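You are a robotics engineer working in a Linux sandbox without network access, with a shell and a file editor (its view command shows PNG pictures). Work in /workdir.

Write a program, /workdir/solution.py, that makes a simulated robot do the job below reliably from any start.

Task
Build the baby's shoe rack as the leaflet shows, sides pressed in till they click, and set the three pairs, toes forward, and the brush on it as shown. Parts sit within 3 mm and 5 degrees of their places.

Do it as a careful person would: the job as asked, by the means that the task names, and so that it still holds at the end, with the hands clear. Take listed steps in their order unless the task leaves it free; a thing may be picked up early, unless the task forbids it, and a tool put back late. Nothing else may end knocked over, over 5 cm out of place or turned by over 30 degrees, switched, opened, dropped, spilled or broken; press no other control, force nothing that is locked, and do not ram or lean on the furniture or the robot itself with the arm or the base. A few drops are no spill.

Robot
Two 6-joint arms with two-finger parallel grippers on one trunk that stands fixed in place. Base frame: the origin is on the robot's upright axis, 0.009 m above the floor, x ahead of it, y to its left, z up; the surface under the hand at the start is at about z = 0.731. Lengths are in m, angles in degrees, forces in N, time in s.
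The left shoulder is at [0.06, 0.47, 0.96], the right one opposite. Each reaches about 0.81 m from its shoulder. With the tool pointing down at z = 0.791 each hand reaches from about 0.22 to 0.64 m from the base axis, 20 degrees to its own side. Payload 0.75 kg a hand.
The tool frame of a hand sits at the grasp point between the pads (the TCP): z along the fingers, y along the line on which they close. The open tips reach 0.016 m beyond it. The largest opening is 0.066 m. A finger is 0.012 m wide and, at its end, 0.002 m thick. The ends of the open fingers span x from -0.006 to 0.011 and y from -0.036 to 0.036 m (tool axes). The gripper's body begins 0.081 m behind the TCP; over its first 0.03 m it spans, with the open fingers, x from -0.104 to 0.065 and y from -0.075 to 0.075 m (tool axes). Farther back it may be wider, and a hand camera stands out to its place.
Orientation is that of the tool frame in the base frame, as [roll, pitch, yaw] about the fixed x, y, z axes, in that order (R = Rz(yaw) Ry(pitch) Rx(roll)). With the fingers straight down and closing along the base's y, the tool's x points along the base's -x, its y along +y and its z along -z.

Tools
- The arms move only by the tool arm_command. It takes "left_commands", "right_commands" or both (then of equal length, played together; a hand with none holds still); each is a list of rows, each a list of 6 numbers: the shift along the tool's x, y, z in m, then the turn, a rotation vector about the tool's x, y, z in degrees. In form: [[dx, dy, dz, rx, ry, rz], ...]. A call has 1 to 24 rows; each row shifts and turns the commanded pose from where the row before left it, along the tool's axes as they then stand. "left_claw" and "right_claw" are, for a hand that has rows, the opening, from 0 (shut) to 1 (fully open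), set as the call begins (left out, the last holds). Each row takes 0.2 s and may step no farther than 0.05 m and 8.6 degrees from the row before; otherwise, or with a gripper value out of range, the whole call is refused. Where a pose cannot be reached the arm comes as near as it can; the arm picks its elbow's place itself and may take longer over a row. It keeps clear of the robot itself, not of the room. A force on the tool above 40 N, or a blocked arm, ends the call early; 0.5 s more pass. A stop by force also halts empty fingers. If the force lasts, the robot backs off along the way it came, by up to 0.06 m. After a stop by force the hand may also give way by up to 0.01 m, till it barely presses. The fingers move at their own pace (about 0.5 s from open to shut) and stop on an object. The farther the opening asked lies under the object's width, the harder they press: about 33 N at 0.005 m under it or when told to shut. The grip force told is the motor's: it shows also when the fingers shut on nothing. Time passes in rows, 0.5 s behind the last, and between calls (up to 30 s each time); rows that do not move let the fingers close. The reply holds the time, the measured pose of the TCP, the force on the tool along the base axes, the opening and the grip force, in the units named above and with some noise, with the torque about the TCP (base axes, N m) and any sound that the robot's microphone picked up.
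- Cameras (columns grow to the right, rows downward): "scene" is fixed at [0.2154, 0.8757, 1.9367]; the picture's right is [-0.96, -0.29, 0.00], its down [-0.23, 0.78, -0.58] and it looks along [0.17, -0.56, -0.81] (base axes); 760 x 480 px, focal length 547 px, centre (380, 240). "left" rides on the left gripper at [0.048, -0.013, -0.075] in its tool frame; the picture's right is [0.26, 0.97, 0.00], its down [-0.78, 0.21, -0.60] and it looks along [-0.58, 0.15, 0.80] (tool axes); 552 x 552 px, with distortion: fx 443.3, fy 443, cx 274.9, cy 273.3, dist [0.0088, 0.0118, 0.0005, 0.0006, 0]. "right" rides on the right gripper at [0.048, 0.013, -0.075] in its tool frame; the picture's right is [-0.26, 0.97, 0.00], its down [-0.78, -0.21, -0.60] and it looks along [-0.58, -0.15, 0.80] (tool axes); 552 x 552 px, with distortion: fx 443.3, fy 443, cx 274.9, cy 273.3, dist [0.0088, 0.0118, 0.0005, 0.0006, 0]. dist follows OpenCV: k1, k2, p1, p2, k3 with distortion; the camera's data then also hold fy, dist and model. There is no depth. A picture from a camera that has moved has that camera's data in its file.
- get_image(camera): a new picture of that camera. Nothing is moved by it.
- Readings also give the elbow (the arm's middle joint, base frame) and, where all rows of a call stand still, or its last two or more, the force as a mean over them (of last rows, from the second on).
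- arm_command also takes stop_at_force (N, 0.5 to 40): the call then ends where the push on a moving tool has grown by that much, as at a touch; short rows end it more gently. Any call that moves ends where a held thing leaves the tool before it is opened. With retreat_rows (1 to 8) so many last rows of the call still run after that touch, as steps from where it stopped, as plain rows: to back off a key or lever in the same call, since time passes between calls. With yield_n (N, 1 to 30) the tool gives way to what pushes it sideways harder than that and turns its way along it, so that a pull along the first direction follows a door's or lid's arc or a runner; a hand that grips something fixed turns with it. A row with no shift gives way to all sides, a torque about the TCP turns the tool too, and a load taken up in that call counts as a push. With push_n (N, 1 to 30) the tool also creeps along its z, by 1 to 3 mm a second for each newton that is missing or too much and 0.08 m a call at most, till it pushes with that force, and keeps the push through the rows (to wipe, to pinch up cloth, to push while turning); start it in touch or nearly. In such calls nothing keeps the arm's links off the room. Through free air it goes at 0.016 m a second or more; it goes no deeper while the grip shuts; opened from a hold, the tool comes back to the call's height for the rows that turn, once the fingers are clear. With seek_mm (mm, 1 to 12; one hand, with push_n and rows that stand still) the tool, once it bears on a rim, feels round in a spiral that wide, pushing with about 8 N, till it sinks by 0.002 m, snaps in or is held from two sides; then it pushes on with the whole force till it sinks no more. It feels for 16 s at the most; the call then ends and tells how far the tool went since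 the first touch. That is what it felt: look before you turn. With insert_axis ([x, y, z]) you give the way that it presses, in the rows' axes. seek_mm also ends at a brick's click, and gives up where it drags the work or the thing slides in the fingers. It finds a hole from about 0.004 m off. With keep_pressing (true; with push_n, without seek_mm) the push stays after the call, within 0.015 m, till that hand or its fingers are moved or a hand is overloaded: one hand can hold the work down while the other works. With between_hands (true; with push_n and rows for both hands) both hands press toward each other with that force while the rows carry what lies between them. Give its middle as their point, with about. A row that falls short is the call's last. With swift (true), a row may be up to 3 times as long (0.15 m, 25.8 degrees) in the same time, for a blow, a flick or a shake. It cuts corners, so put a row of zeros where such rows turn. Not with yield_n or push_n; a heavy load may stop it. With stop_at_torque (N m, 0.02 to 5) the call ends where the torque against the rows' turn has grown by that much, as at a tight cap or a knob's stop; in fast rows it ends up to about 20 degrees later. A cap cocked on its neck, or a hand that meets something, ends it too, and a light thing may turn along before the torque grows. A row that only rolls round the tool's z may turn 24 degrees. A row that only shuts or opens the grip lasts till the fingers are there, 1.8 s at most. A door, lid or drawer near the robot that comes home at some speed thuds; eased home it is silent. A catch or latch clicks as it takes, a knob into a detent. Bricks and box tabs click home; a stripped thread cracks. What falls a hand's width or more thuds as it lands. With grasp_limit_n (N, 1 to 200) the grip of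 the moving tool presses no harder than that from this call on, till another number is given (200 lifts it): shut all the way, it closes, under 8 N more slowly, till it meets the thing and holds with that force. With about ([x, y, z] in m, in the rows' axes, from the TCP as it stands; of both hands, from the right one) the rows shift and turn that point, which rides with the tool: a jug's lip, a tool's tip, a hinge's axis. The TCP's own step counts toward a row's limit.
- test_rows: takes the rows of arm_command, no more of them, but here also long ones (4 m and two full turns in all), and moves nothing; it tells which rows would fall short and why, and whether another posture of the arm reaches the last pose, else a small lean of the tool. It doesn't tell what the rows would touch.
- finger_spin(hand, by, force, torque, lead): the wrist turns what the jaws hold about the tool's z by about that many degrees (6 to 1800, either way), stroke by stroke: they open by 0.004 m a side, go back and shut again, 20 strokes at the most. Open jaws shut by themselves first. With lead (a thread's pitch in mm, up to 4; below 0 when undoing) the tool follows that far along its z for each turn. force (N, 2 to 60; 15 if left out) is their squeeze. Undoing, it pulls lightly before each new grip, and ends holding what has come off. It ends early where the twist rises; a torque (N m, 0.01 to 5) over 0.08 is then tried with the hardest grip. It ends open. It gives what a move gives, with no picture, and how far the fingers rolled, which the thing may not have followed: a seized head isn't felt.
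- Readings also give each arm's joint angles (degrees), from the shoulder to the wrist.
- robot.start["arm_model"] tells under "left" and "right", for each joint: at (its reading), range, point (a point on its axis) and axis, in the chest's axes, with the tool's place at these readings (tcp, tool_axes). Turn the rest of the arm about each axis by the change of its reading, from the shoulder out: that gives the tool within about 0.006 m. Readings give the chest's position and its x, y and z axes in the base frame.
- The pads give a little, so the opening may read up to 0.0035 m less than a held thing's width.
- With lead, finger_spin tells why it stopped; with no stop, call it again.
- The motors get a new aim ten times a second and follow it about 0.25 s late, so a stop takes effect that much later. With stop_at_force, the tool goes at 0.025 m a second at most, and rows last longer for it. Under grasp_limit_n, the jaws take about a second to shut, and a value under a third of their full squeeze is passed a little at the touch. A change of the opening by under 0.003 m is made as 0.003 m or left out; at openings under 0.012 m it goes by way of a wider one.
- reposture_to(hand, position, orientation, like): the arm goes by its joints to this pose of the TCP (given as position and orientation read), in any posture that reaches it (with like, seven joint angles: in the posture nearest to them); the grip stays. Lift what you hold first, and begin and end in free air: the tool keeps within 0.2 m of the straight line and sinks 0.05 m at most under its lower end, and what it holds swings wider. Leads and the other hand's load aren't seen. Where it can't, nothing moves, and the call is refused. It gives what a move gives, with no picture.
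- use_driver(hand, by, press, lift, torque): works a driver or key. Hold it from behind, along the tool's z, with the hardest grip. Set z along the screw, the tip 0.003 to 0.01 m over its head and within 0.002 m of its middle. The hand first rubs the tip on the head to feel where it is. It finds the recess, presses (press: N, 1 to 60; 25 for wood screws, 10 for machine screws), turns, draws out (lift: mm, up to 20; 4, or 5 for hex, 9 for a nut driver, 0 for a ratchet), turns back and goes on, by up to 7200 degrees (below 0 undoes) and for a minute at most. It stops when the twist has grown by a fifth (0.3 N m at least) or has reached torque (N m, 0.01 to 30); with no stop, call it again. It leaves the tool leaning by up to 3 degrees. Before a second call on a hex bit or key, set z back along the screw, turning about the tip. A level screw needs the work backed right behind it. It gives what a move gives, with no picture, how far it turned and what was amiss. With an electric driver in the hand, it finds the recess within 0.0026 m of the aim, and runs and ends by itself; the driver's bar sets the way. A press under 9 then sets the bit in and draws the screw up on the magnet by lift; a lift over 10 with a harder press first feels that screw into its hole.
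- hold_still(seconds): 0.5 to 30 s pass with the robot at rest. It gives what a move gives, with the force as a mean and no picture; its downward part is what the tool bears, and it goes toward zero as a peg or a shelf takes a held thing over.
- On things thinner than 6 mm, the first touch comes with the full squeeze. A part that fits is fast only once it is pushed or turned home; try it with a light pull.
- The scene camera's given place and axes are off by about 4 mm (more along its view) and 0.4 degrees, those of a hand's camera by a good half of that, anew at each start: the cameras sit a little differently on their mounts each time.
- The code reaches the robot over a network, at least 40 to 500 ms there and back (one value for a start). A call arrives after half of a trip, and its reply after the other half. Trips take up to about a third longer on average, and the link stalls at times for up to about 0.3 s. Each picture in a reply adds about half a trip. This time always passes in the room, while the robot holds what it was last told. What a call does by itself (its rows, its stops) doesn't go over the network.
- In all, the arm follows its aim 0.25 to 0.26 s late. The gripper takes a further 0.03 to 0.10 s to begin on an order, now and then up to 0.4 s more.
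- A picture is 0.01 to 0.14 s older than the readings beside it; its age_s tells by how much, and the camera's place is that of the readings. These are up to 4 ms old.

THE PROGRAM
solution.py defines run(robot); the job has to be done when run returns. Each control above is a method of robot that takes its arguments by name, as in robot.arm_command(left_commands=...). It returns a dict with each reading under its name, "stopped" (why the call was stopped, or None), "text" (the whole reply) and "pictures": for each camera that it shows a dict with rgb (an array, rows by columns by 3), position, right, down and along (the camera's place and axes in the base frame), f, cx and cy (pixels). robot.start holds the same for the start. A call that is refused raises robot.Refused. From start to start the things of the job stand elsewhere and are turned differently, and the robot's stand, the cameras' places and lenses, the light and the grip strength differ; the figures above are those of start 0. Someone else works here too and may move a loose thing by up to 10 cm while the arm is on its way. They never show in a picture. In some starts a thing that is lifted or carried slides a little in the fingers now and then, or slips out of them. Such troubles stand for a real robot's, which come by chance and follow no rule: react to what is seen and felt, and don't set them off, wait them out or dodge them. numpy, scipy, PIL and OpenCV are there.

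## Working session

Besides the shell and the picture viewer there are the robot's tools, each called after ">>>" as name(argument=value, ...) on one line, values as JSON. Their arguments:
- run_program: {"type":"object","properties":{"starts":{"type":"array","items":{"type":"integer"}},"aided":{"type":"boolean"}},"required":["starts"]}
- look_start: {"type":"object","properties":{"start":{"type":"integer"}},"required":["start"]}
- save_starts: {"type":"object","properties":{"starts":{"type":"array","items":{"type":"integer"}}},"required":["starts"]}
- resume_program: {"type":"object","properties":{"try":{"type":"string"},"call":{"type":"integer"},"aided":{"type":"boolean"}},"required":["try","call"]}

Start 0 reads:
t: 0.0
left_position: [0.3864, 0.3427, 1.0045]
left_orientation: [179.5, -1.1, 179.9]
left_contact_force: [0.0, 0.5, 0.2]
left_moment: [-0.03, 0.02, 0.0]
left_finger_gap: 0.0659
left_finger_force: 0.1
left_joint angles: [21.3, 0.1, 0.0, 100.6, 0.0, 80.6, 21.2]
left_elbow: [0.1161, 0.4481, 1.26]
right_position: [0.4025, -0.1038, 0.9602]
right_orientation: [-178.9, -1.1, -179.6]
right_contact_force: [-0.2, -0.2, 0.3]
right_moment: [0.01, 0.0, 0.01]
right_finger_gap: 0.0659
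right_finger_force: 0.1
right_joint angles: [46.9, 31.6, 0.0, 63.1, 0.1, 86.9, 46.5]
right_elbow: [0.2019, -0.3179, 1.1838]
chest position: [0.0001, 0.0002, 0.9599]
chest axes: [[1.0, 0.0, 0.0], [0.0, 1.0, 0.0], [0.0, 0.0, 1.0]]
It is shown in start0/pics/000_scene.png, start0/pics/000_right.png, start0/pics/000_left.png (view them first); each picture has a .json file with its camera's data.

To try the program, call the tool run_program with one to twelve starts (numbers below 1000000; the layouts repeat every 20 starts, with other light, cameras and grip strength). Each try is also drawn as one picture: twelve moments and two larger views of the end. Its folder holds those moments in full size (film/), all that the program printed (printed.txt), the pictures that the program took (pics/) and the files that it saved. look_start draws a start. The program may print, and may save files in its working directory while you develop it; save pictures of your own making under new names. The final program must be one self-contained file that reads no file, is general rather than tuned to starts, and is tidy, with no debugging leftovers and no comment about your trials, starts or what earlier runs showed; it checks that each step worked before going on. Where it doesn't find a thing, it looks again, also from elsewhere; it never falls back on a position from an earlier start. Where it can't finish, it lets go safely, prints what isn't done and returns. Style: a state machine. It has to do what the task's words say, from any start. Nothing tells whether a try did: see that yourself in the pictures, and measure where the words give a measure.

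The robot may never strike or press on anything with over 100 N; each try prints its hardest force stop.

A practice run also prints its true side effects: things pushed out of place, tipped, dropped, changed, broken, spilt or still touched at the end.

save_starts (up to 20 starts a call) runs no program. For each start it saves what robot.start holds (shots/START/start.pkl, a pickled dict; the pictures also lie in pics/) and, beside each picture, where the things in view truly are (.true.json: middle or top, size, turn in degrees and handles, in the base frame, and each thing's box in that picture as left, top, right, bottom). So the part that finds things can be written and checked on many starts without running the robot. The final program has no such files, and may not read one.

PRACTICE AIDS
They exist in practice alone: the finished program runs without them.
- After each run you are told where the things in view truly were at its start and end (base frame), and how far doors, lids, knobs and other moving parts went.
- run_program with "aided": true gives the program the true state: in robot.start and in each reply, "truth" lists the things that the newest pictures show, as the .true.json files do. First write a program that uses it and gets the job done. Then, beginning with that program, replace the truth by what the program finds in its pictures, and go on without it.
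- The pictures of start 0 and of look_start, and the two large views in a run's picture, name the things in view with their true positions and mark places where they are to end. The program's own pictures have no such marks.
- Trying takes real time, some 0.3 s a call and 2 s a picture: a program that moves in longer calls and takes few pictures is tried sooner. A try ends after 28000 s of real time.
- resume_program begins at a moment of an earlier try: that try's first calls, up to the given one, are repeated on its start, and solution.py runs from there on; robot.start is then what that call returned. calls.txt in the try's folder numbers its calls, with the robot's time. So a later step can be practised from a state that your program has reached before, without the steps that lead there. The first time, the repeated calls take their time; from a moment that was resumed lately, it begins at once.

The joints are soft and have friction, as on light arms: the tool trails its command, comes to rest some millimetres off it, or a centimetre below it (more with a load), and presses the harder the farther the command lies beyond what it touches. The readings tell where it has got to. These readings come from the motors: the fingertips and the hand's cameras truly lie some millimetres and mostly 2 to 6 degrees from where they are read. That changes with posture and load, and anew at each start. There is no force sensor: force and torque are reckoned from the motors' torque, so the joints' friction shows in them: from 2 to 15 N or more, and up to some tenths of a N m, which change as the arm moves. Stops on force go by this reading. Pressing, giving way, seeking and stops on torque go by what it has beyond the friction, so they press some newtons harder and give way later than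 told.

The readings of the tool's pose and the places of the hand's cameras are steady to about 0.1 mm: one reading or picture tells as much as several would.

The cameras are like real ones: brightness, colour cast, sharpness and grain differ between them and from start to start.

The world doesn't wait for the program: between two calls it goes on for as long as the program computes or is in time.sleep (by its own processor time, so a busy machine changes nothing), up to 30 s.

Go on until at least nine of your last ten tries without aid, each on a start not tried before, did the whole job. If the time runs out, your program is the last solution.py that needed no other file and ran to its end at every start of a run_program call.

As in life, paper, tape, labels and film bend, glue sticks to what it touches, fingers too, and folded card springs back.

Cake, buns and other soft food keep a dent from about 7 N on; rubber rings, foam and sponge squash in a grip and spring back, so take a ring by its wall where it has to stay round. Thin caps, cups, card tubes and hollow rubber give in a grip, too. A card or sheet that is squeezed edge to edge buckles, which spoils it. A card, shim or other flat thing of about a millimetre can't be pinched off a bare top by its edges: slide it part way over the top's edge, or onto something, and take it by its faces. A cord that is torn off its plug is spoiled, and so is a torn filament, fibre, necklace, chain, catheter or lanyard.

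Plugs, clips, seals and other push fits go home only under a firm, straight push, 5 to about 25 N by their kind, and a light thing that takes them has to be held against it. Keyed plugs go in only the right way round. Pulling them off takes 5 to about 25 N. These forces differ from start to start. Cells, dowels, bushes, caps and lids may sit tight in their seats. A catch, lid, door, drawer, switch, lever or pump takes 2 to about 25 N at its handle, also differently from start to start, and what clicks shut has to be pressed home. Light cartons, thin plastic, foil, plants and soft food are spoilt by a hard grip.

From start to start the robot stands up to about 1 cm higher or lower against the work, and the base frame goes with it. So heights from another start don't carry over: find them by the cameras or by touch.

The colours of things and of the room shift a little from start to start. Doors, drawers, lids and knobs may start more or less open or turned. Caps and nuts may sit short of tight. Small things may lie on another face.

```bash
cd /workdir; ls -laR . | head -50; nproc; free -g; python3 -c "import cv2, scipy, numpy; print(cv2.__version__, scipy.__version__, numpy.__version__)"; for f in start0/pics/*.json; do echo $f; cat $f; echo; done
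```

```text
.:
total 16
drwxr-xr-x  4 agent agent 4096 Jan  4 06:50 .
drwxr-xr-x 22 root  root  4096 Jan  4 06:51 ..
drwxr-xr-x  2 agent agent 4096 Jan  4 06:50 pics
drwxr-xr-x  3 agent agent 4096 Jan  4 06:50 start0

./pics:
total 8
drwxr-xr-x 2 agent agent 4096 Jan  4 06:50 .
drwxr-xr-x 4 agent agent 4096 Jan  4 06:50 ..

./start0:
total 12
drwxr-xr-x 3 agent agent 4096 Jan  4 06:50 .
drwxr-xr-x 4 agent agent 4096 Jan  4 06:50 ..
drwxr-xr-x 2 agent agent 4096 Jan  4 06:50 pics

./start0/pics:
total 1432
drwxr-xr-x 2 agent agent   4096 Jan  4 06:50 .
drwxr-xr-x 3 agent agent   4096 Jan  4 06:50 ..
-rw-r--r-- 1 agent agent    275 Jan  1  1970 000_left.json
-rw-r--r-- 1 agent agent 480400 Jan  1  1970 000_left.png
-rw-r--r-- 1 agent agent    277 Jan  1  1970 000_right.json
-rw-r--r-- 1 agent agent 372136 Jan  1  1970 000_right.png
-rw-r--r-- 1 agent agent    198 Jan  1  1970 000_scene.json
-rw-r--r-- 1 agent agent 587665 Jan  1  1970 000_scene.png
2
               total        used        free      shared  buff/cache   available
Mem:               3           0           3           0           0           3
Swap:              0           0           0
4.12.0 1.16.1 2.3.5
start0/pics/000_left.json
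{"position": [0.3404, 0.3294, 1.0792], "right": [-0.2537, 0.9672, 0.0115], "down": [0.7878, 0.1997, 0.5826], "along": [0.5612, 0.1569, -0.8127], "f": 443.3, "cx": 274.9, "cy": 273.3, "fy": 443.0, "dist": [0.0088, 0.0118, 0.0005, 0.0006, 0], "model": "radial", "age_s": 0.102}
start0/pics/000_right.json
{"position": [0.3578, -0.0907, 1.0358], "right": [0.2494, 0.9682, -0.0239], "down": [0.7877, -0.1885, 0.5867], "along": [0.5634, -0.1651, -0.8095], "f": 443.3, "cx": 274.9, "cy": 273.3, "fy": 443.0, "dist": [0.0088, 0.0118, 0.0005, 0.0006, 0], "model": "radial", "age_s": 0.07}
start0/pics/000_scene.json
{"position": [0.2154, 0.8757, 1.9367], "right": [-0.9578, -0.2874, 0.0], "down": [-0.2335, 0.7782, -0.583], "along": [0.1675, -0.5585, -0.8124], "f": 546.9, "cx": 380.0, "cy": 240.0, "age_s": 0.097}
```

View /workdir/start0/pics/000_scene.png

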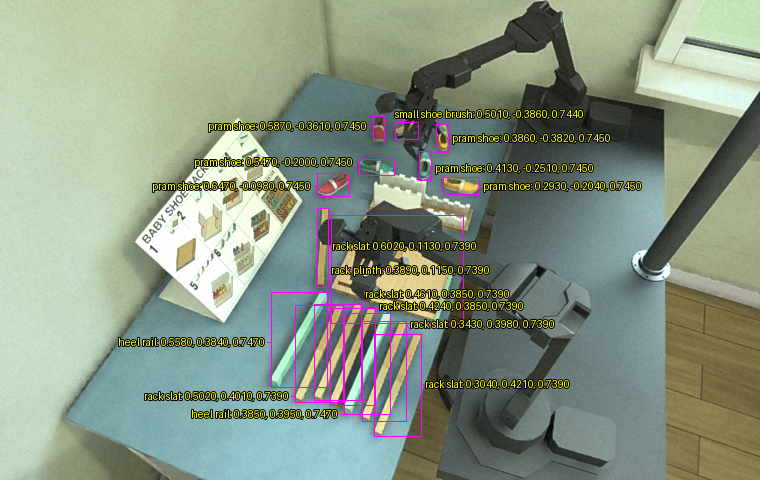

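View /workdir/start0/pics/000_right.png

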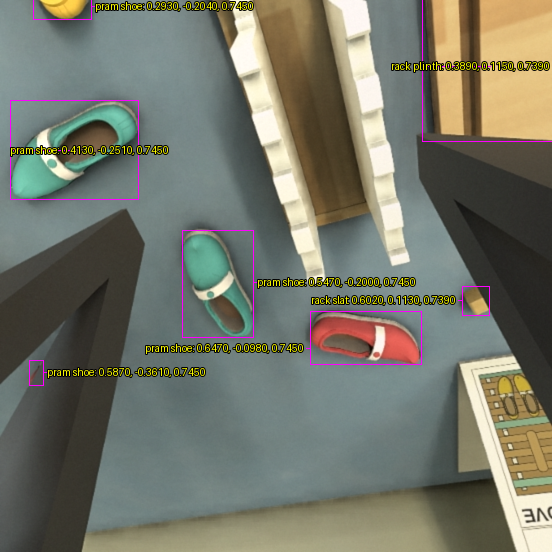

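View /workdir/start0/pics/000_left.png

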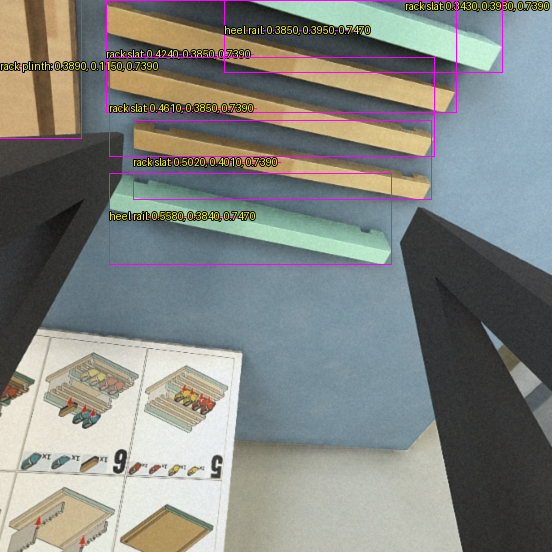

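>>> save_starts(starts=[0,1,2,3,4,5,6,7,8,9,10,11,12,13,14,15,16,17,18,19])

```text
shots/0: start.pkl, pics/000_scene.true.json, pics/000_right.true.json, pics/000_left.true.json
shots/1: start.pkl, pics/000_scene.true.json, pics/000_right.true.json, pics/000_left.true.json
shots/2: start.pkl, pics/000_scene.true.json, pics/000_right.true.json, pics/000_left.true.json
shots/3: start.pkl, pics/000_scene.true.json, pics/000_right.true.json, pics/000_left.true.json
shots/4: start.pkl, pics/000_scene.true.json, pics/000_right.true.json, pics/000_left.true.json
shots/5: start.pkl, pics/000_scene.true.json, pics/000_right.true.json, pics/000_left.true.json
shots/6: start.pkl, pics/000_scene.true.json, pics/000_right.true.json, pics/000_left.true.json
shots/7: start.pkl, pics/000_scene.true.json, pics/000_right.true.json, pics/000_left.true.json
shots/8: start.pkl, pics/000_scene.true.json, pics/000_right.true.json, pics/000_left.true.json
shots/9: start.pkl, pics/000_scene.true.json, pics/000_right.true.json, pics/000_left.true.json
shots/10: start.pkl, pics/000_scene.true.json, pics/000_right.true.json, pics/000_left.true.json
shots/11: start.pkl, pics/000_scene.true.json, pics/000_right.true.json, pics/000_left.true.json
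shots/12: start.pkl, pics/000_scene.true.json, pics/000_right.true.json, pics/000_left.true.json
shots/13: start.pkl, pics/000_scene.true.json, pics/000_right.true.json, pics/000_left.true.json
shots/14: start.pkl, pics/000_scene.true.json, pics/000_right.true.json, pics/000_left.true.json
shots/15: start.pkl, pics/000_scene.true.json, pics/000_right.true.json, pics/000_left.true.json
shots/16: start.pkl, pics/000_scene.true.json, pics/000_right.true.json, pics/000_left.true.json
shots/17: start.pkl, pics/000_scene.true.json, pics/000_right.true.json, pics/000_left.true.json
shots/18: start.pkl, pics/000_scene.true.json, pics/000_right.true.json, pics/000_left.true.json
shots/19: start.pkl, pics/000_scene.true.json, pics/000_right.true.json, pics/000_left.true.json
```

>>> look_start(start=1)

```text
t: 0.0
left_position: [0.3549, 0.2204, 1.0599]
left_orientation: [179.2, -1.1, 179.9]
left_contact_force: [-0.2, 0.4, 0.7]
left_moment: [0.0, 0.0, 0.0]
left_finger_gap: 0.0659
left_finger_force: 0.0
left_joint angles: [40.2, 6.1, 0.0, 82.5, 0.1, 92.8, 40.0]
left_elbow: [0.13, 0.4109, 1.2519]
right_position: [0.2844, -0.0467, 1.06]
right_orientation: [-178.9, -0.7, -179.6]
right_contact_force: [0.0, 0.9, 0.5]
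right_moment: [0.0, 0.01, -0.02]
right_finger_gap: 0.0659
right_finger_force: 0.1
right_joint angles: [62.1, 27.2, 0.0, 51.4, 0.1, 102.8, 61.6]
right_elbow: [0.1491, -0.3022, 1.1998]
chest position: [-0.0001, 0.0001, 0.96]
chest axes: [[1.0, 0.0, 0.0], [0.0, 1.0, 0.0], [0.0, 0.0, 1.0]]
pictures: runs/002_start1/pics/000_scene.png, runs/002_start1/pics/000_right.png, runs/002_start1/pics/000_left.png
```

```bash
cd /workdir; cat shots/0/pics/000_scene.true.json; echo; cat shots/0/pics/000_right.true.json; python3 -c "
import pickle
d=pickle.load(open('shots/0/start.pkl','rb'))
for k,v in d.items():
    if k!='pictures': print(k,repr(v))
for k,v in d['pictures'].items(): print(k,{a:(b if a!='rgb' else b.shape) for a,b in v.items()})
"
```

```text
{"time_s": 0.0, "things": [{"name": "rack plinth", "centre": [0.389, 0.115, 0.739], "size": [0.25, 0.28, 0.016], "yaw": -92.0, "tilt": 0, "foot_top_z": [0.731, 0.747], "box": [331, 215, 463, 323]}, {"name": "rack slat", "centre": [0.304, 0.421, 0.739], "size": [0.25, 0.016, 0.016], "yaw": -96.0, "tilt": 0, "foot_top_z": [0.731, 0.747], "box": [374, 334, 421, 436]}, {"name": "rack slat", "centre": [0.343, 0.398, 0.739], "size": [0.25, 0.016, 0.016], "yaw": -94.0, "tilt": 0, "foot_top_z": [0.731, 0.747], "box": [362, 321, 406, 421]}, {"name": "rack slat", "centre": [0.424, 0.385, 0.739], "size": [0.25, 0.016, 0.016], "yaw": -93.0, "tilt": 0, "foot_top_z": [0.731, 0.747], "box": [330, 308, 375, 405]}, {"name": "heel rail", "centre": [0.385, 0.395, 0.747], "size": [0.25, 0.016, 0.032], "yaw": -94.0, "tilt": 0, "foot_top_z": [0.731, 0.763], "box": [344, 313, 390, 414]}, {"name": "rack slat", "centre": [0.461, 0.385, 0.739], "size": [0.25, 0.016, 0.016], "yaw": -93.0, "tilt": 0, "foot_top_z": [0.731, 0.747], "box": [314, 304, 361, 400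]}, {"name": "rack slat", "centre": [0.502, 0.401, 0.739], "size": [0.25, 0.016, 0.016], "yaw": -93.0, "tilt": 0, "foot_top_z": [0.731, 0.747], "box": [295, 305, 343, 402]}, {"name": "rack slat", "centre": [0.602, 0.113, 0.739], "size": [0.25, 0.016, 0.016], "yaw": 107.0, "tilt": 0, "foot_top_z": [0.731, 0.747], "box": [317, 208, 328, 287]}, {"name": "heel rail", "centre": [0.558, 0.384, 0.747], "size": [0.25, 0.016, 0.032], "yaw": -96.0, "tilt": 0, "foot_top_z": [0.731, 0.763], "box": [271, 292, 327, 387]}, {"name": "pram shoe", "centre": [0.587, -0.361, 0.745], "size": [0.038, 0.105, 0.027], "yaw": 11.0, "tilt": 0, "foot_top_z": [0.731, 0.758], "box": [373, 116, 384, 141]}, {"name": "pram shoe", "centre": [0.647, -0.098, 0.745], "size": [0.038, 0.105, 0.027], "yaw": -31.0, "tilt": 0, "foot_top_z": [0.731, 0.758], "box": [317, 173, 349, 196]}, {"name": "pram shoe", "centre": [0.293, -0.204, 0.745], "size": [0.038, 0.105, 0.027], "yaw": 88.0, "tilt": 0, "foot_top_z": [0.731, 0.758], "box": [443, 177, 479, 194]}, {"name": "pram shoe", "centre": [0.386, -0.382, 0.745], "size": [0.038, 0.105, 0.027], "yaw": -161.0, "tilt": 0, "foot_top_z": [0.731, 0.758], "box": [436, 124, 448, 152]}, {"name": "pram shoe", "centre": [0.413, -0.251, 0.745], "size": [0.038, 0.105, 0.027], "yaw": -174.0, "tilt": 0, "foot_top_z": [0.731, 0.758], "box": [419, 151, 431, 180]}, {"name": "pram shoe", "centre": [0.547, -0.2, 0.745], "size": [0.038, 0.105, 0.027], "yaw": 96.0, "tilt": 0, "foot_top_z": [0.731, 0.758], "box": [359, 159, 394, 175]}, {"name": "small shoe brush", "centre": [0.501, -0.386, 0.744], "size": [0.022, 0.09, 0.026], "yaw": 141.0, "tilt": 0, "foot_top_z": [0.731, 0.757], "box": [395, 122, 418, 139]}]}
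{"time_s": 0.0, "things": [{"name": "rack plinth", "centre": [0.389, 0.115, 0.739], "size": [0.25, 0.28, 0.016], "yaw": -92.0, "tilt": 0, "foot_top_z": [0.731, 0.747], "box": [422, -10, 558, 141]}, {"name": "rack slat", "centre": [0.304, 0.421, 0.739], "size": [0.25, 0.016, 0.016], "yaw": -96.0, "tilt": 0, "foot_top_z": [0.731, 0.747]}, {"name": "rack slat", "centre": [0.343, 0.398, 0.739], "size": [0.25, 0.016, 0.016], "yaw": -94.0, "tilt": 0, "foot_top_z": [0.731, 0.747]}, {"name": "rack slat", "centre": [0.424, 0.385, 0.739], "size": [0.25, 0.016, 0.016], "yaw": -93.0, "tilt": 0, "foot_top_z": [0.731, 0.747]}, {"name": "heel rail", "centre": [0.385, 0.395, 0.747], "size": [0.25, 0.016, 0.032], "yaw": -94.0, "tilt": 0, "foot_top_z": [0.731, 0.763]}, {"name": "rack slat", "centre": [0.461, 0.385, 0.739], "size": [0.25, 0.016, 0.016], "yaw": -93.0, "tilt": 0, "foot_top_z": [0.731, 0.747]}, {"name": "rack slat", "centre": [0.502, 0.401, 0.739], "size": [0.25, 0.016, 0.016], "yaw": -93.0, "tilt": 0, "foot_top_z": [0.731, 0.747]}, {"name": "rack slat", "centre": [0.602, 0.113, 0.739], "size": [0.25, 0.016, 0.016], "yaw": 107.0, "tilt": 0, "foot_top_z": [0.731, 0.747], "box": [462, 286, 489, 315]}, {"name": "heel rail", "centre": [0.558, 0.384, 0.747], "size": [0.25, 0.016, 0.032], "yaw": -96.0, "tilt": 0, "foot_top_z": [0.731, 0.763]}, {"name": "pram shoe", "centre": [0.587, -0.361, 0.745], "size": [0.038, 0.105, 0.027], "yaw": 11.0, "tilt": 0, "foot_top_z": [0.731, 0.758], "box": [29, 360, 43, 385]}, {"name": "pram shoe", "centre": [0.647, -0.098, 0.745], "size": [0.038, 0.105, 0.027], "yaw": -31.0, "tilt": 0, "foot_top_z": [0.731, 0.758], "box": [310, 311, 421, 364]}, {"name": "pram shoe", "centre": [0.293, -0.204, 0.745], "size": [0.038, 0.105, 0.027], "yaw": 88.0, "tilt":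 0, "foot_top_z": [0.731, 0.758], "box": [33, -8, 91, 19]}, {"name": "pram shoe", "centre": [0.386, -0.382, 0.745], "size": [0.038, 0.105, 0.027], "yaw": -161.0, "tilt": 0, "foot_top_z": [0.731, 0.758]}, {"name": "pram shoe", "centre": [0.413, -0.251, 0.745], "size": [0.038, 0.105, 0.027], "yaw": -174.0, "tilt": 0, "foot_top_z": [0.731, 0.758], "box": [10, 100, 138, 199]}, {"name": "pram shoe", "centre": [0.547, -0.2, 0.745], "size": [0.038, 0.105, 0.027], "yaw": 96.0, "tilt": 0, "foot_top_z": [0.731, 0.758], "box": [182, 230, 253, 337]}, {"name": "small shoe brush", "centre": [0.501, -0.386, 0.744], "size": [0.022, 0.09, 0.026], "yaw": 141.0, "tilt": 0, "foot_top_z": [0.731, 0.757]}]}stopped None
text 't: 0.0\nleft_position: [0.3864, 0.3427, 1.0045]\nleft_orientation: [179.5, -1.1, 179.9]\nleft_contact_force: [0.0, 0.5, 0.2]\nleft_moment: [-0.03, 0.02, 0.0]\nleft_finger_gap: 0.0659\nleft_finger_force: 0.1\nleft_joint angles: [21.3, 0.1, 0.0, 100.6, 0.0, 80.6, 21.2]\nleft_elbow: [0.1161, 0.4481, 1.26]\nright_position: [0.4025, -0.1038, 0.9602]\nright_orientation: [-178.9, -1.1, -179.6]\nright_contact_force: [-0.2, -0.2, 0.3]\nright_moment: [0.01, 0.0, 0.01]\nright_finger_gap: 0.0659\nright_finger_force: 0.1\nright_joint angles: [46.9, 31.6, 0.0, 63.1, 0.1, 86.9, 46.5]\nright_elbow: [0.2019, -0.3179, 1.1838]\nchest position: [0.0001, 0.0002, 0.9599]\nchest axes: [[1.0, 0.0, 0.0], [0.0, 1.0, 0.0], [0.0, 0.0, 1.0]]'
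t 0.0
left_position [0.3864, 0.3427, 1.0045]
left_orientation [179.5, -1.1, 179.9]
left_contact_force [0.0, 0.5, 0.2]
left_moment [-0.03, 0.02, 0.0]
left_finger_gap 0.0659
left_finger_force 0.1
left_joint angles [21.3, 0.1, 0.0, 100.6, 0.0, 80.6, 21.2]
left_elbow [0.1161, 0.4481, 1.26]
right_position [0.4025, -0.1038, 0.9602]
right_orientation [-178.9, -1.1, -179.6]
right_contact_force [-0.2, -0.2, 0.3]
right_moment [0.01, 0.0, 0.01]
right_finger_gap 0.0659
right_finger_force 0.1
right_joint angles [46.9, 31.6, 0.0, 63.1, 0.1, 86.9, 46.5]
right_elbow [0.2019, -0.3179, 1.1838]
chest position [0.0001, 0.0002, 0.9599]
chest axes [[1.0, 0.0, 0.0], [0.0, 1.0, 0.0], [0.0, 0.0, 1.0]]
arm_model {'left': {'at': [21.34, 0.08, 0.0, 100.58, 0.0, 80.62, 21.15], 'range': [[-175.0, 175.0], [-104.0, 70.0], [0.0, 0.0], [2.0, 178.0], [-175.0, 175.0], [-105.0, 126.0], [-175.0, 175.0]], 'point': [[0.06, 0.47, -0.048], [0.06, 0.47, 0.0], [0.06, 0.47, 0.0], [0.1159, 0.4482, 0.2999], [0.2989, 0.3767, 0.2629], [0.3905, 0.3409, 0.2444], [0.3883, 0.3418, 0.1397]], 'axis': [[0.0, 0.0, -1.0], [0.3639, 0.9314, 0.0], [0.0, 0.0, 0.0], [0.3639, 0.9314, 0.0], [-0.9154, 0.3576, 0.185], [0.3639, 0.9314, 0.0001], [0.0208, -0.0082, 0.9998]], 'slides': [False, False, False, False, False, False, False], 'tcp': [0.3864, 0.3425, 0.0447], 'tool_axes': [[-0.9998, 0.0023, 0.02], [0.0025, 1.0, 0.0081], [-0.02, 0.0082, -0.9998]]}, 'right': {'at': [46.91, 31.57, 0.0, 63.11, 0.06, 86.85, 46.48], 'range': [[-175.0, 175.0], [-104.0, 70.0], [0.0, 0.0], [2.0, 178.0], [-175.0, 175.0], [-105.0, 126.0], [-175.0, 175.0]], 'point': [[0.06, -0.47, -0.0481], [0.06, -0.47, 0.0], [0.06, -0.47, 0.0], [0.2019, -0.3182, 0.2244], [0.3381, -0.1727, 0.2081], [0.4062, -0.0999, 0.2], [0.4042, -0.1018, 0.0952]], 'axis': [[0.0, 0.0, 1.0], [-0.7303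, 0.6831, 0.0], [0.0, 0.0, 0.0], [-0.7303, 0.6831, 0.0], [0.6808, 0.7279, -0.0816], [-0.7303, 0.6832, 0.0011], [-0.019, -0.0187, -0.9996]], 'slides': [False, False, False, False, False, False, False], 'tcp': [0.4025, -0.1036, 0.0003], 'tool_axes': [[-0.9998, -0.0065, 0.0184], [-0.0069, 0.9998, -0.0186], [-0.0182, -0.0187, -0.9997]]}}
scene {'position': array([0.2154, 0.8757, 1.9367]), 'right': array([-0.9578, -0.2874,  0.    ]), 'down': array([-0.2335,  0.7782, -0.583 ]), 'along': array([ 0.1675, -0.5585, -0.8124]), 'f': 546.9, 'cx': 380.0, 'cy': 240.0, 'age_s': 0.097, 'rgb': (480, 760, 3)}
right {'position': array([ 0.3578, -0.0907,  1.0358]), 'right': array([ 0.2494,  0.9682, -0.0239]), 'down': array([ 0.7877, -0.1885,  0.5867]), 'along': array([ 0.5634, -0.1651, -0.8095]), 'f': 443.3, 'cx': 274.9, 'cy': 273.3, 'fy': 443.0, 'dist': array([0.0088, 0.0118, 0.0005, 0.0006, 0.    ]), 'model': 'radial', 'age_s': 0.07, 'rgb': (552, 552, 3)}
left {'position': array([0.3404, 0.3294, 1.0792]), 'right': array([-0.2537,  0.9672,  0.0115]), 'down': array([0.7878, 0.1997, 0.5826]), 'along': array([ 0.5612,  0.1569, -0.8127]), 'f': 443.3, 'cx': 274.9, 'cy': 273.3, 'fy': 443.0, 'dist': array([0.0088, 0.0118, 0.0005, 0.0006, 0.    ]), 'model': 'radial', 'age_s': 0.102, 'rgb': (552, 552, 3)}
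```

View /workdir/runs/002_start1/pics/000_scene.png

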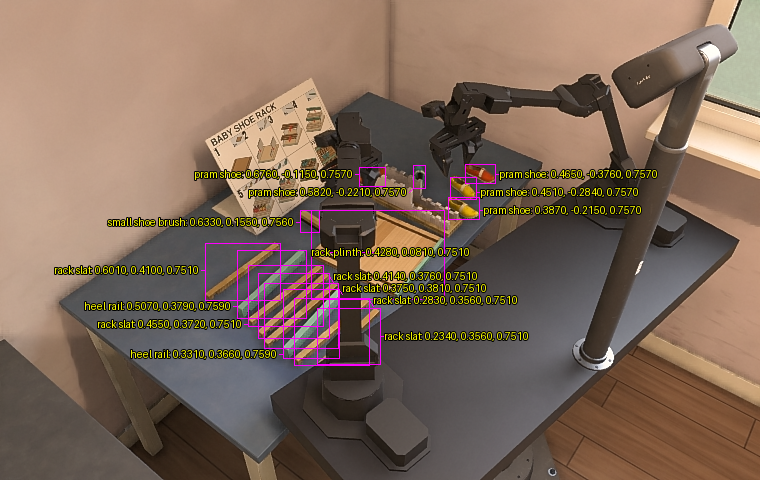

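```bash
cd /workdir; mkdir -p dev; cat > dev/sheet.py <<'E'
import pickle,cv2,numpy as np
ims=[]
for s in range(20):
    d=pickle.load(open(f'shots/{s}/start.pkl','rb'))
    p=d['pictures']['scene']
    im=p['rgb'][:,:,::-1].copy()
    print(s,im.shape,p['position'],p['along'],p['f'],p.get('dist'), d['pictures']['left']['rgb'].shape, d['pictures']['left']['f'],d['pictures']['left'].get('dist'), d['left_position'],d['right_position'])
    im=cv2.resize(im,(760,480))
    cv2.putText(im,str(s),(10,30),0,1,(0,0,255),2)
    ims.append(im)
for k in range(5):
    cv2.imwrite(f'pics/sheet{k}.png',np.vstack([np.hstack(ims[4*k:4*k+2]),np.hstack(ims[4*k+2:4*k+4])]))
E
python3 dev/sheet.py
```

```text
0 (480, 760, 3) [0.2154 0.8757 1.9367] [ 0.1675 -0.5585 -0.8124] 546.9 None (552, 552, 3) 443.3 [0.0088 0.0118 0.0005 0.0006 0.    ] [0.3864, 0.3427, 1.0045] [0.4025, -0.1038, 0.9602]
1 (480, 760, 3) [-0.5632  0.9433  2.0332] [ 0.5481 -0.4787 -0.6859] 659.4 None (552, 552, 3) 443.3 [0.0088 0.0118 0.0005 0.0006 0.    ] [0.3549, 0.2204, 1.0599] [0.2844, -0.0467, 1.06]
2 (480, 760, 3) [-0.5332  0.9271  2.1039] [ 0.4876 -0.5073 -0.7106] 659.4 None (552, 552, 3) 443.3 [0.0088 0.0118 0.0005 0.0006 0.    ] [0.3174, 0.1561, 1.0424] [0.3246, -0.1379, 1.0074]
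3 (480, 760, 3) [0.4108 1.062  1.6832] [ 0.0022 -0.767  -0.6417] 643.1 None (552, 552, 3) 443.3 [0.0088 0.0118 0.0005 0.0006 0.    ] [0.3302, 0.1259, 1.0163] [0.373, -0.1865, 0.9846]
4 (480, 760, 3) [-0.2166  0.9636  2.2565] [ 0.3044 -0.5007 -0.8103] 659.4 None (552, 552, 3) 443.3 [0.0088 0.0118 0.0005 0.0006 0.    ] [0.3632, 0.2066, 0.9921] [0.2738, -0.0923, 1.0588]
5 (480, 760, 3) [-0.5043  0.8003  2.263 ] [ 0.4809 -0.394  -0.7833] 659.4 None (552, 552, 3) 443.3 [0.0088 0.0118 0.0005 0.0006 0.    ] [0.4009, 0.2851, 1.0635] [0.2832, -0.0522, 1.054]
6 (480, 760, 3) [-0.3528  0.801   2.2666] [ 0.4007 -0.4326 -0.8077] 659.4 None (552, 552, 3) 443.3 [0.0088 0.0118 0.0005 0.0006 0.    ] [0.3708, 0.1931, 1.0061] [0.2713, -0.0991, 1.0764]
7 (480, 760, 3) [-0.0111 -0.5652  1.7676] [ 0.2636  0.4296 -0.8637] 420.1 None (552, 552, 3) 443.3 [0.0088 0.0118 0.0005 0.0006 0.    ] [0.2647, 0.1184, 1.0843] [0.3316, -0.1195, 1.0083]
8 (480, 760, 3) [0.0046 0.9726 1.7346] [ 0.3276 -0.6765 -0.6596] 622.9 None (552, 552, 3) 443.3 [0.0088 0.0118 0.0005 0.0006 0.    ] [0.2783, 0.0775, 1.0685] [0.3662, -0.1995, 1.0239]
9 (480, 760, 3) [0.4338 0.6667 1.7098] [ 0.0301 -0.5587 -0.8288] 443.0 None (552, 552, 3) 443.3 [0.0088 0.0118 0.0005 0.0006 0.    ] [0.3703, 0.1924, 0.9965] [0.2827, -0.0574, 1.0717]
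10 (480, 760, 3) [-0.0508  0.6509  1.6598] [ 0.3356 -0.4818 -0.8095] 561.5 None (552, 552, 3) 443.3 [0.0088 0.0118 0.0005 0.0006 0.    ] [0.364, 0.2048, 1.0021] [0.2825, -0.0512, 1.0373]
11 (480, 760, 3) [-0.2781  0.8959  2.2864] [ 0.3116 -0.479  -0.8207] 659.4 None (552, 552, 3) 443.3 [0.0088 0.0118 0.0005 0.0006 0.    ] [0.3715, 0.1912, 1.0018] [0.3408, -0.093, 1.0302]
12 (480, 760, 3) [0.0851 0.6359 1.7492] [ 0.2464 -0.4791 -0.8425] 583.2 None (552, 552, 3) 443.3 [0.0088 0.0118 0.0005 0.0006 0.    ] [0.4125, 0.2566, 1.0033] [0.2807, -0.0644, 1.0481]
13 (480, 760, 3) [ 0.3995 -0.6074  1.7123] [ 0.0029  0.4956 -0.8686] 438.1 None (552, 552, 3) 443.3 [0.0088 0.0118 0.0005 0.0006 0.    ] [0.2677, 0.1125, 1.0766] [0.3307, -0.1239, 1.033]
14 (480, 760, 3) [-0.1686  1.1759  2.1971] [ 0.2801 -0.5894 -0.7577] 659.4 None (552, 552, 3) 443.3 [0.0088 0.0118 0.0005 0.0006 0.    ] [0.4142, 0.3067, 0.9848] [0.3473, -0.0511, 0.9706]
15 (480, 760, 3) [-0.19    1.2019  2.098 ] [ 0.2941 -0.6109 -0.735 ] 659.4 None (552, 552, 3) 443.3 [0.0088 0.0118 0.0005 0.0006 0.    ] [0.4234, 0.2971, 0.9813] [0.2871, -0.0049, 1.0309]
16 (480, 760, 3) [-0.222   1.0478  1.5956] [ 0.437  -0.7143 -0.5466] 659.4 None (552, 552, 3) 443.3 [0.0088 0.0118 0.0005 0.0006 0.    ] [0.3778, 0.1773, 0.982] [0.335, -0.1088, 0.9925]
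17 (480, 760, 3) [-0.1936  1.0631  2.2243] [ 0.308  -0.5466 -0.7787] 659.4 None (552, 552, 3) 443.3 [0.0088 0.0118 0.0005 0.0006 0.    ] [0.4294, 0.25, 0.9975] [0.3475, -0.0549, 1.0334]
18 (480, 760, 3) [-0.9426  1.3003  2.1761] [ 0.595  -0.5679 -0.5688] 659.4 None (552, 552, 3) 443.3 [0.0088 0.0118 0.0005 0.0006 0.    ] [0.371, 0.1923, 1.02] [0.3514, -0.686, 1.026]
19 (480, 760, 3) [ 0.0457 -0.5999  1.7503] [ 0.2523  0.4949 -0.8315] 453.2 None (552, 552, 3) 443.3 [0.0088 0.0118 0.0005 0.0006 0.    ] [0.3084, 0.1747, 1.0732] [0.334, -0.1121, 0.9913]
```

View /workdir/pics/sheet0.png

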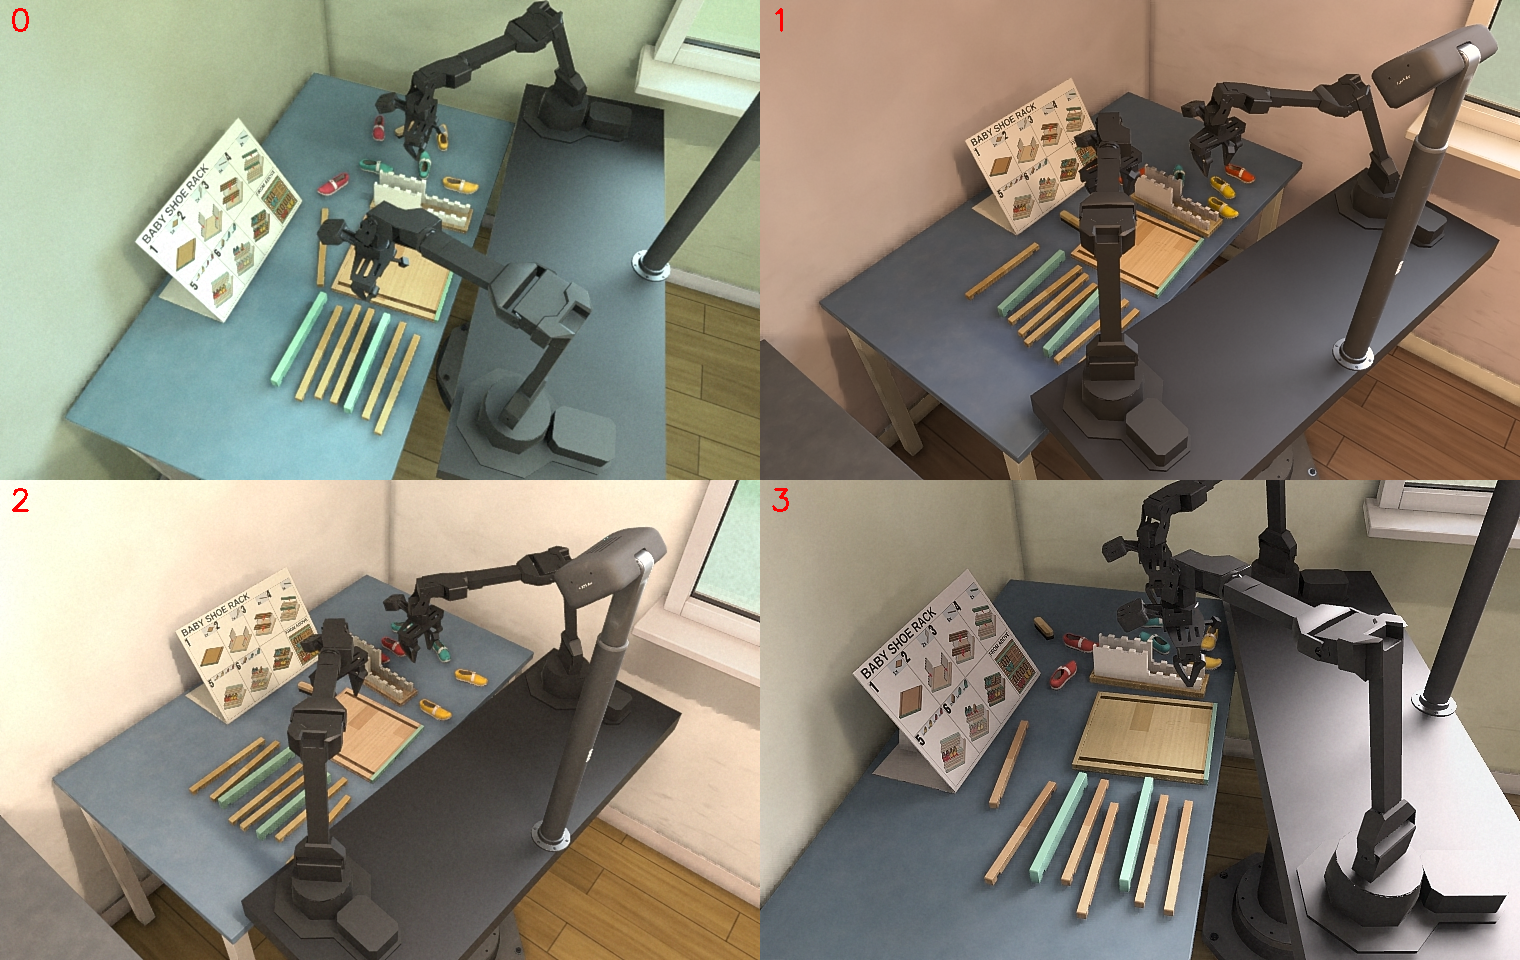

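View /workdir/pics/sheet1.png

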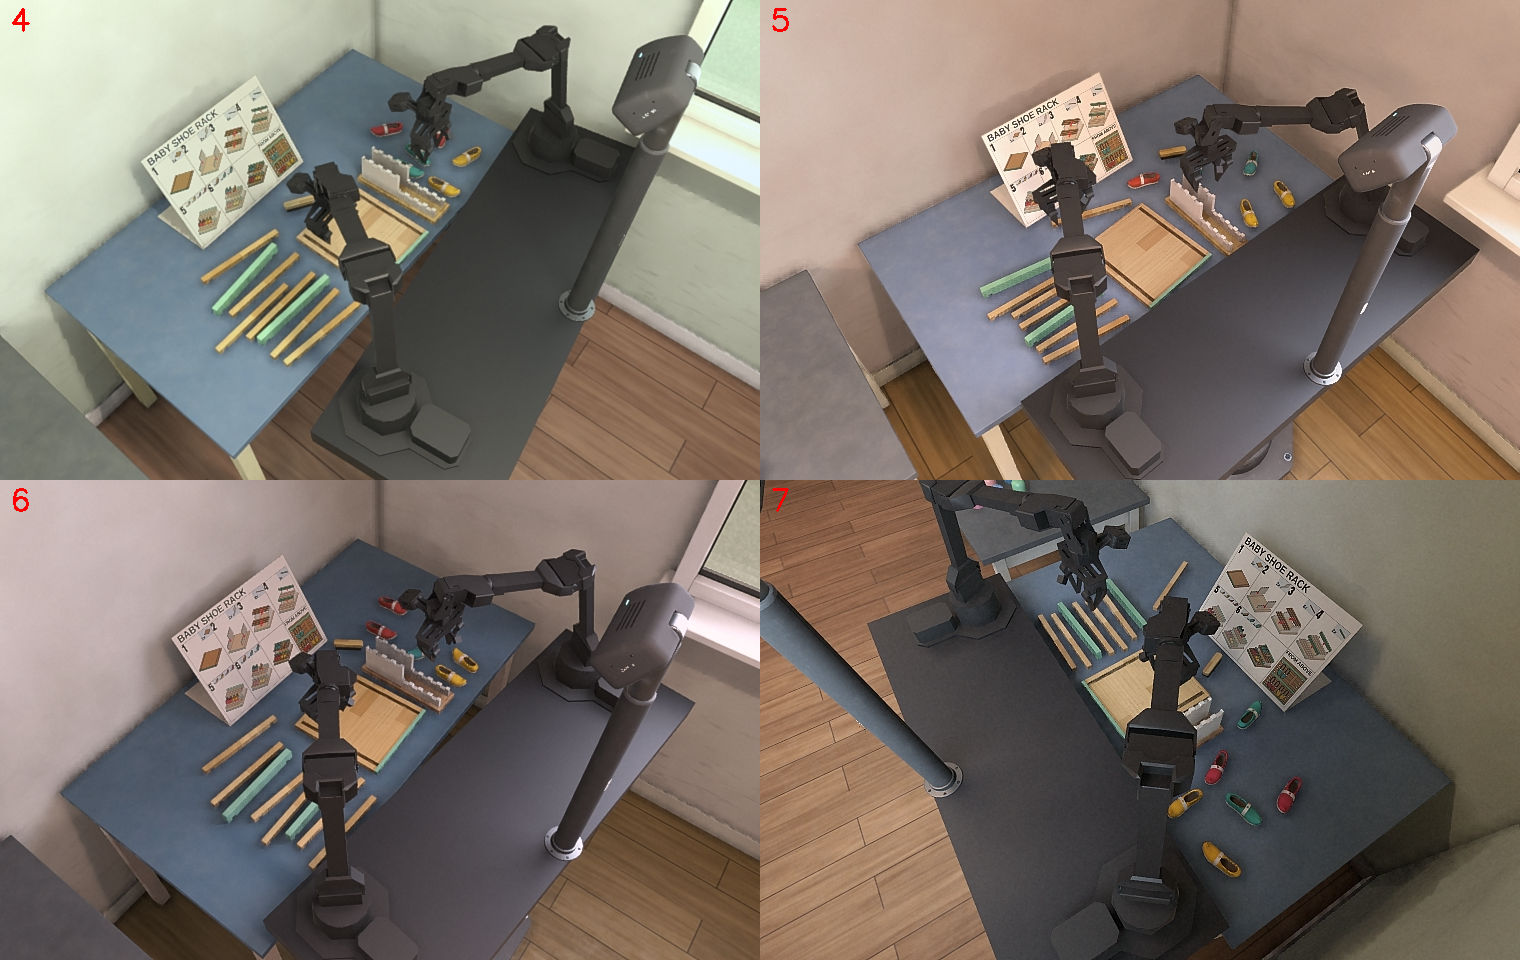

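```bash
cd /workdir; cat > dev/lay.py <<'E'
import json,numpy as np,cv2
tiles=[]
for s in range(20):
    T={}
    for c in ['scene','left','right']:
        for t in json.load(open(f'shots/{s}/pics/000_{c}.true.json'))['things']:
            T[(t['name'],tuple(t['centre']))]=t
    im=np.full((260,400,3),255,np.uint8)
    f=lambda x,y:(int(215-y*300),int(260-(x-0.1)*300))
    cnt={}
    for t in T.values():
        cnt[t['name']]=cnt.get(t['name'],0)+1
        c=np.array(t['centre'][:2]);a=np.radians(t['yaw']);R=np.array([[np.cos(a),-np.sin(a)],[np.sin(a),np.cos(a)]])
        P=[c+R@(np.array(t['size'][:2])*k/2) for k in np.array([[1,1],[1,-1],[-1,-1],[-1,1]])]
        col={'heel rail':(0,160,0),'pram shoe':(0,0,255),'small shoe brush':(255,0,0)}.get(t['name'],(0,0,0))
        cv2.polylines(im,[np.array([f(*p) for p in P])],True,col,1)
        if t['name']=='rack plinth': print(s,t['centre'],t['yaw'],t['size'],end=' ')
        if t['tilt']!=0: print('TILT',t)
    print(cnt, set((t['name'],tuple(t['size'])) for t in T.values() if 'shoe' in t['name']))
    cv2.putText(im,str(s),(5,20),0,.7,(0,0,0),2);cv2.rectangle(im,(0,0),(399,259),(128,128,128))
    tiles.append(im)
cv2.imwrite('pics/lay.png',np.vstack([np.hstack(tiles[4*k:4*k+4]) for k in range(5)]))
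E
python3 dev/lay.py
```

```text
0 [0.389, 0.115, 0.739] -92.0 [0.25, 0.28, 0.016] {'rack plinth': 1, 'rack slat': 6, 'heel rail': 2, 'pram shoe': 6, 'small shoe brush': 1} {('small shoe brush', (0.022, 0.09, 0.026)), ('pram shoe', (0.038, 0.105, 0.027))}
1 [0.428, 0.081, 0.751] -74.0 [0.25, 0.28, 0.016] {'rack plinth': 1, 'rack slat': 6, 'heel rail': 2, 'pram shoe': 6, 'small shoe brush': 1} {('small shoe brush', (0.022, 0.09, 0.026)), ('pram shoe', (0.038, 0.105, 0.027))}
2 [0.405, 0.022, 0.758] -82.0 [0.25, 0.28, 0.016] {'rack plinth': 1, 'rack slat': 6, 'heel rail': 2, 'pram shoe': 6, 'small shoe brush': 1} {('small shoe brush', (0.022, 0.09, 0.026)), ('pram shoe', (0.038, 0.105, 0.027))}
3 [0.393, 0.005, 0.755] -100.0 [0.25, 0.28, 0.016] {'rack plinth': 1, 'rack slat': 6, 'heel rail': 2, 'pram shoe': 6, 'small shoe brush': 1} {('small shoe brush', (0.022, 0.09, 0.026)), ('pram shoe', (0.038, 0.105, 0.027))}
4 [0.395, 0.039, 0.748] -98.0 [0.25, 0.28, 0.016] {'rack plinth': 1, 'rack slat': 6, 'heel rail': 2, 'pram shoe': 6, 'small shoe brush': 1} {('small shoe brush', (0.022, 0.09, 0.026)), ('pram shoe', (0.038, 0.105, 0.027))}
5 [0.371, 0.066, 0.751] -84.0 [0.25, 0.28, 0.016] {'rack plinth': 1, 'rack slat': 6, 'heel rail': 2, 'pram shoe': 5, 'small shoe brush': 1, 'stepped side': 1} {('small shoe brush', (0.022, 0.09, 0.026)), ('pram shoe', (0.038, 0.105, 0.027))}
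6 [0.44, 0.016, 0.752] -81.0 [0.25, 0.28, 0.016] {'rack plinth': 1, 'rack slat': 6, 'heel rail': 2, 'pram shoe': 6, 'small shoe brush': 1} {('small shoe brush', (0.022, 0.09, 0.026)), ('pram shoe', (0.038, 0.105, 0.027))}
7 [0.364, 0.015, 0.757] -87.0 [0.25, 0.28, 0.016] {'rack plinth': 1, 'rack slat': 6, 'heel rail': 2, 'pram shoe': 6, 'small shoe brush': 1} {('small shoe brush', (0.022, 0.09, 0.026)), ('pram shoe', (0.038, 0.105, 0.027))}
8 [0.401, -0.001, 0.754] -88.0 [0.25, 0.28, 0.016] {'rack plinth': 1, 'rack slat': 6, 'heel rail': 2, 'pram shoe': 6, 'small shoe brush': 1} {('small shoe brush', (0.022, 0.09, 0.026)), ('pram shoe', (0.038, 0.105, 0.027))}
9 [0.444, 0.054, 0.756] -105.0 [0.25, 0.28, 0.016] {'rack plinth': 1, 'rack slat': 6, 'heel rail': 2, 'pram shoe': 6, 'small shoe brush': 1} {('small shoe brush', (0.022, 0.09, 0.026)), ('pram shoe', (0.038, 0.105, 0.027))}
10 [0.377, 0.075, 0.748] -84.0 [0.25, 0.28, 0.016] {'rack plinth': 1, 'rack slat': 6, 'heel rail': 2, 'pram shoe': 6, 'small shoe brush': 1} {('small shoe brush', (0.022, 0.09, 0.026)), ('pram shoe', (0.038, 0.105, 0.027))}
11 [0.362, 0.017, 0.754] -91.0 [0.25, 0.28, 0.016] {'rack plinth': 1, 'rack slat': 5, 'heel rail': 2, 'pram shoe': 6, 'small shoe brush': 1, 'stepped side': 1} {('small shoe brush', (0.022, 0.09, 0.026)), ('pram shoe', (0.038, 0.105, 0.027))}
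12 [0.367, 0.017, 0.746] -90.0 [0.25, 0.28, 0.016] {'rack plinth': 1, 'rack slat': 6, 'heel rail': 2, 'pram shoe': 6, 'small shoe brush': 1} {('small shoe brush', (0.022, 0.09, 0.026)), ('pram shoe', (0.038, 0.105, 0.027))}
13 [0.428, 0.001, 0.745] -85.0 [0.25, 0.28, 0.016] {'rack plinth': 1, 'rack slat': 6, 'heel rail': 2, 'pram shoe': 6, 'small shoe brush': 1} {('small shoe brush', (0.022, 0.09, 0.026)), ('pram shoe', (0.038, 0.105, 0.027))}
14 [0.42, 0.086, 0.74] 93.0 [0.25, 0.28, 0.016] {'rack plinth': 1, 'rack slat': 6, 'heel rail': 2, 'pram shoe': 6, 'small shoe brush': 1} {('small shoe brush', (0.022, 0.09, 0.026)), ('pram shoe', (0.038, 0.105, 0.027))}
15 [0.369, 0.109, 0.748] -91.0 [0.25, 0.28, 0.016] {'rack plinth': 1, 'rack slat': 6, 'heel rail': 2, 'pram shoe': 6, 'small shoe brush': 1} {('small shoe brush', (0.022, 0.09, 0.026)), ('pram shoe', (0.038, 0.105, 0.027))}
16 [0.437, 0.019, 0.746] -98.0 [0.25, 0.28, 0.016] {'rack plinth': 1, 'rack slat': 6, 'heel rail': 2, 'pram shoe': 6, 'small shoe brush': 1} {('small shoe brush', (0.022, 0.09, 0.026)), ('pram shoe', (0.038, 0.105, 0.027))}
17 [0.421, 0.087, 0.753] -92.0 [0.25, 0.28, 0.016] {'rack plinth': 1, 'rack slat': 6, 'heel rail': 2, 'pram shoe': 6, 'small shoe brush': 1} {('small shoe brush', (0.022, 0.09, 0.026)), ('pram shoe', (0.038, 0.105, 0.027))}
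18 [0.464, 0.043, 0.756] -82.0 [0.25, 0.28, 0.016] {'rack plinth': 1, 'rack slat': 6, 'heel rail': 2, 'pram shoe': 5, 'small shoe brush': 1, 'stepped side': 1} {('small shoe brush', (0.022, 0.09, 0.026)), ('pram shoe', (0.038, 0.105, 0.027))}
19 [0.423, 0.033, 0.756] -94.0 [0.25, 0.28, 0.016] {'rack plinth': 1, 'rack slat': 6, 'heel rail': 2, 'pram shoe': 6, 'small shoe brush': 1} {('small shoe brush', (0.022, 0.09, 0.026)), ('pram shoe', (0.038, 0.105, 0.027))}
```

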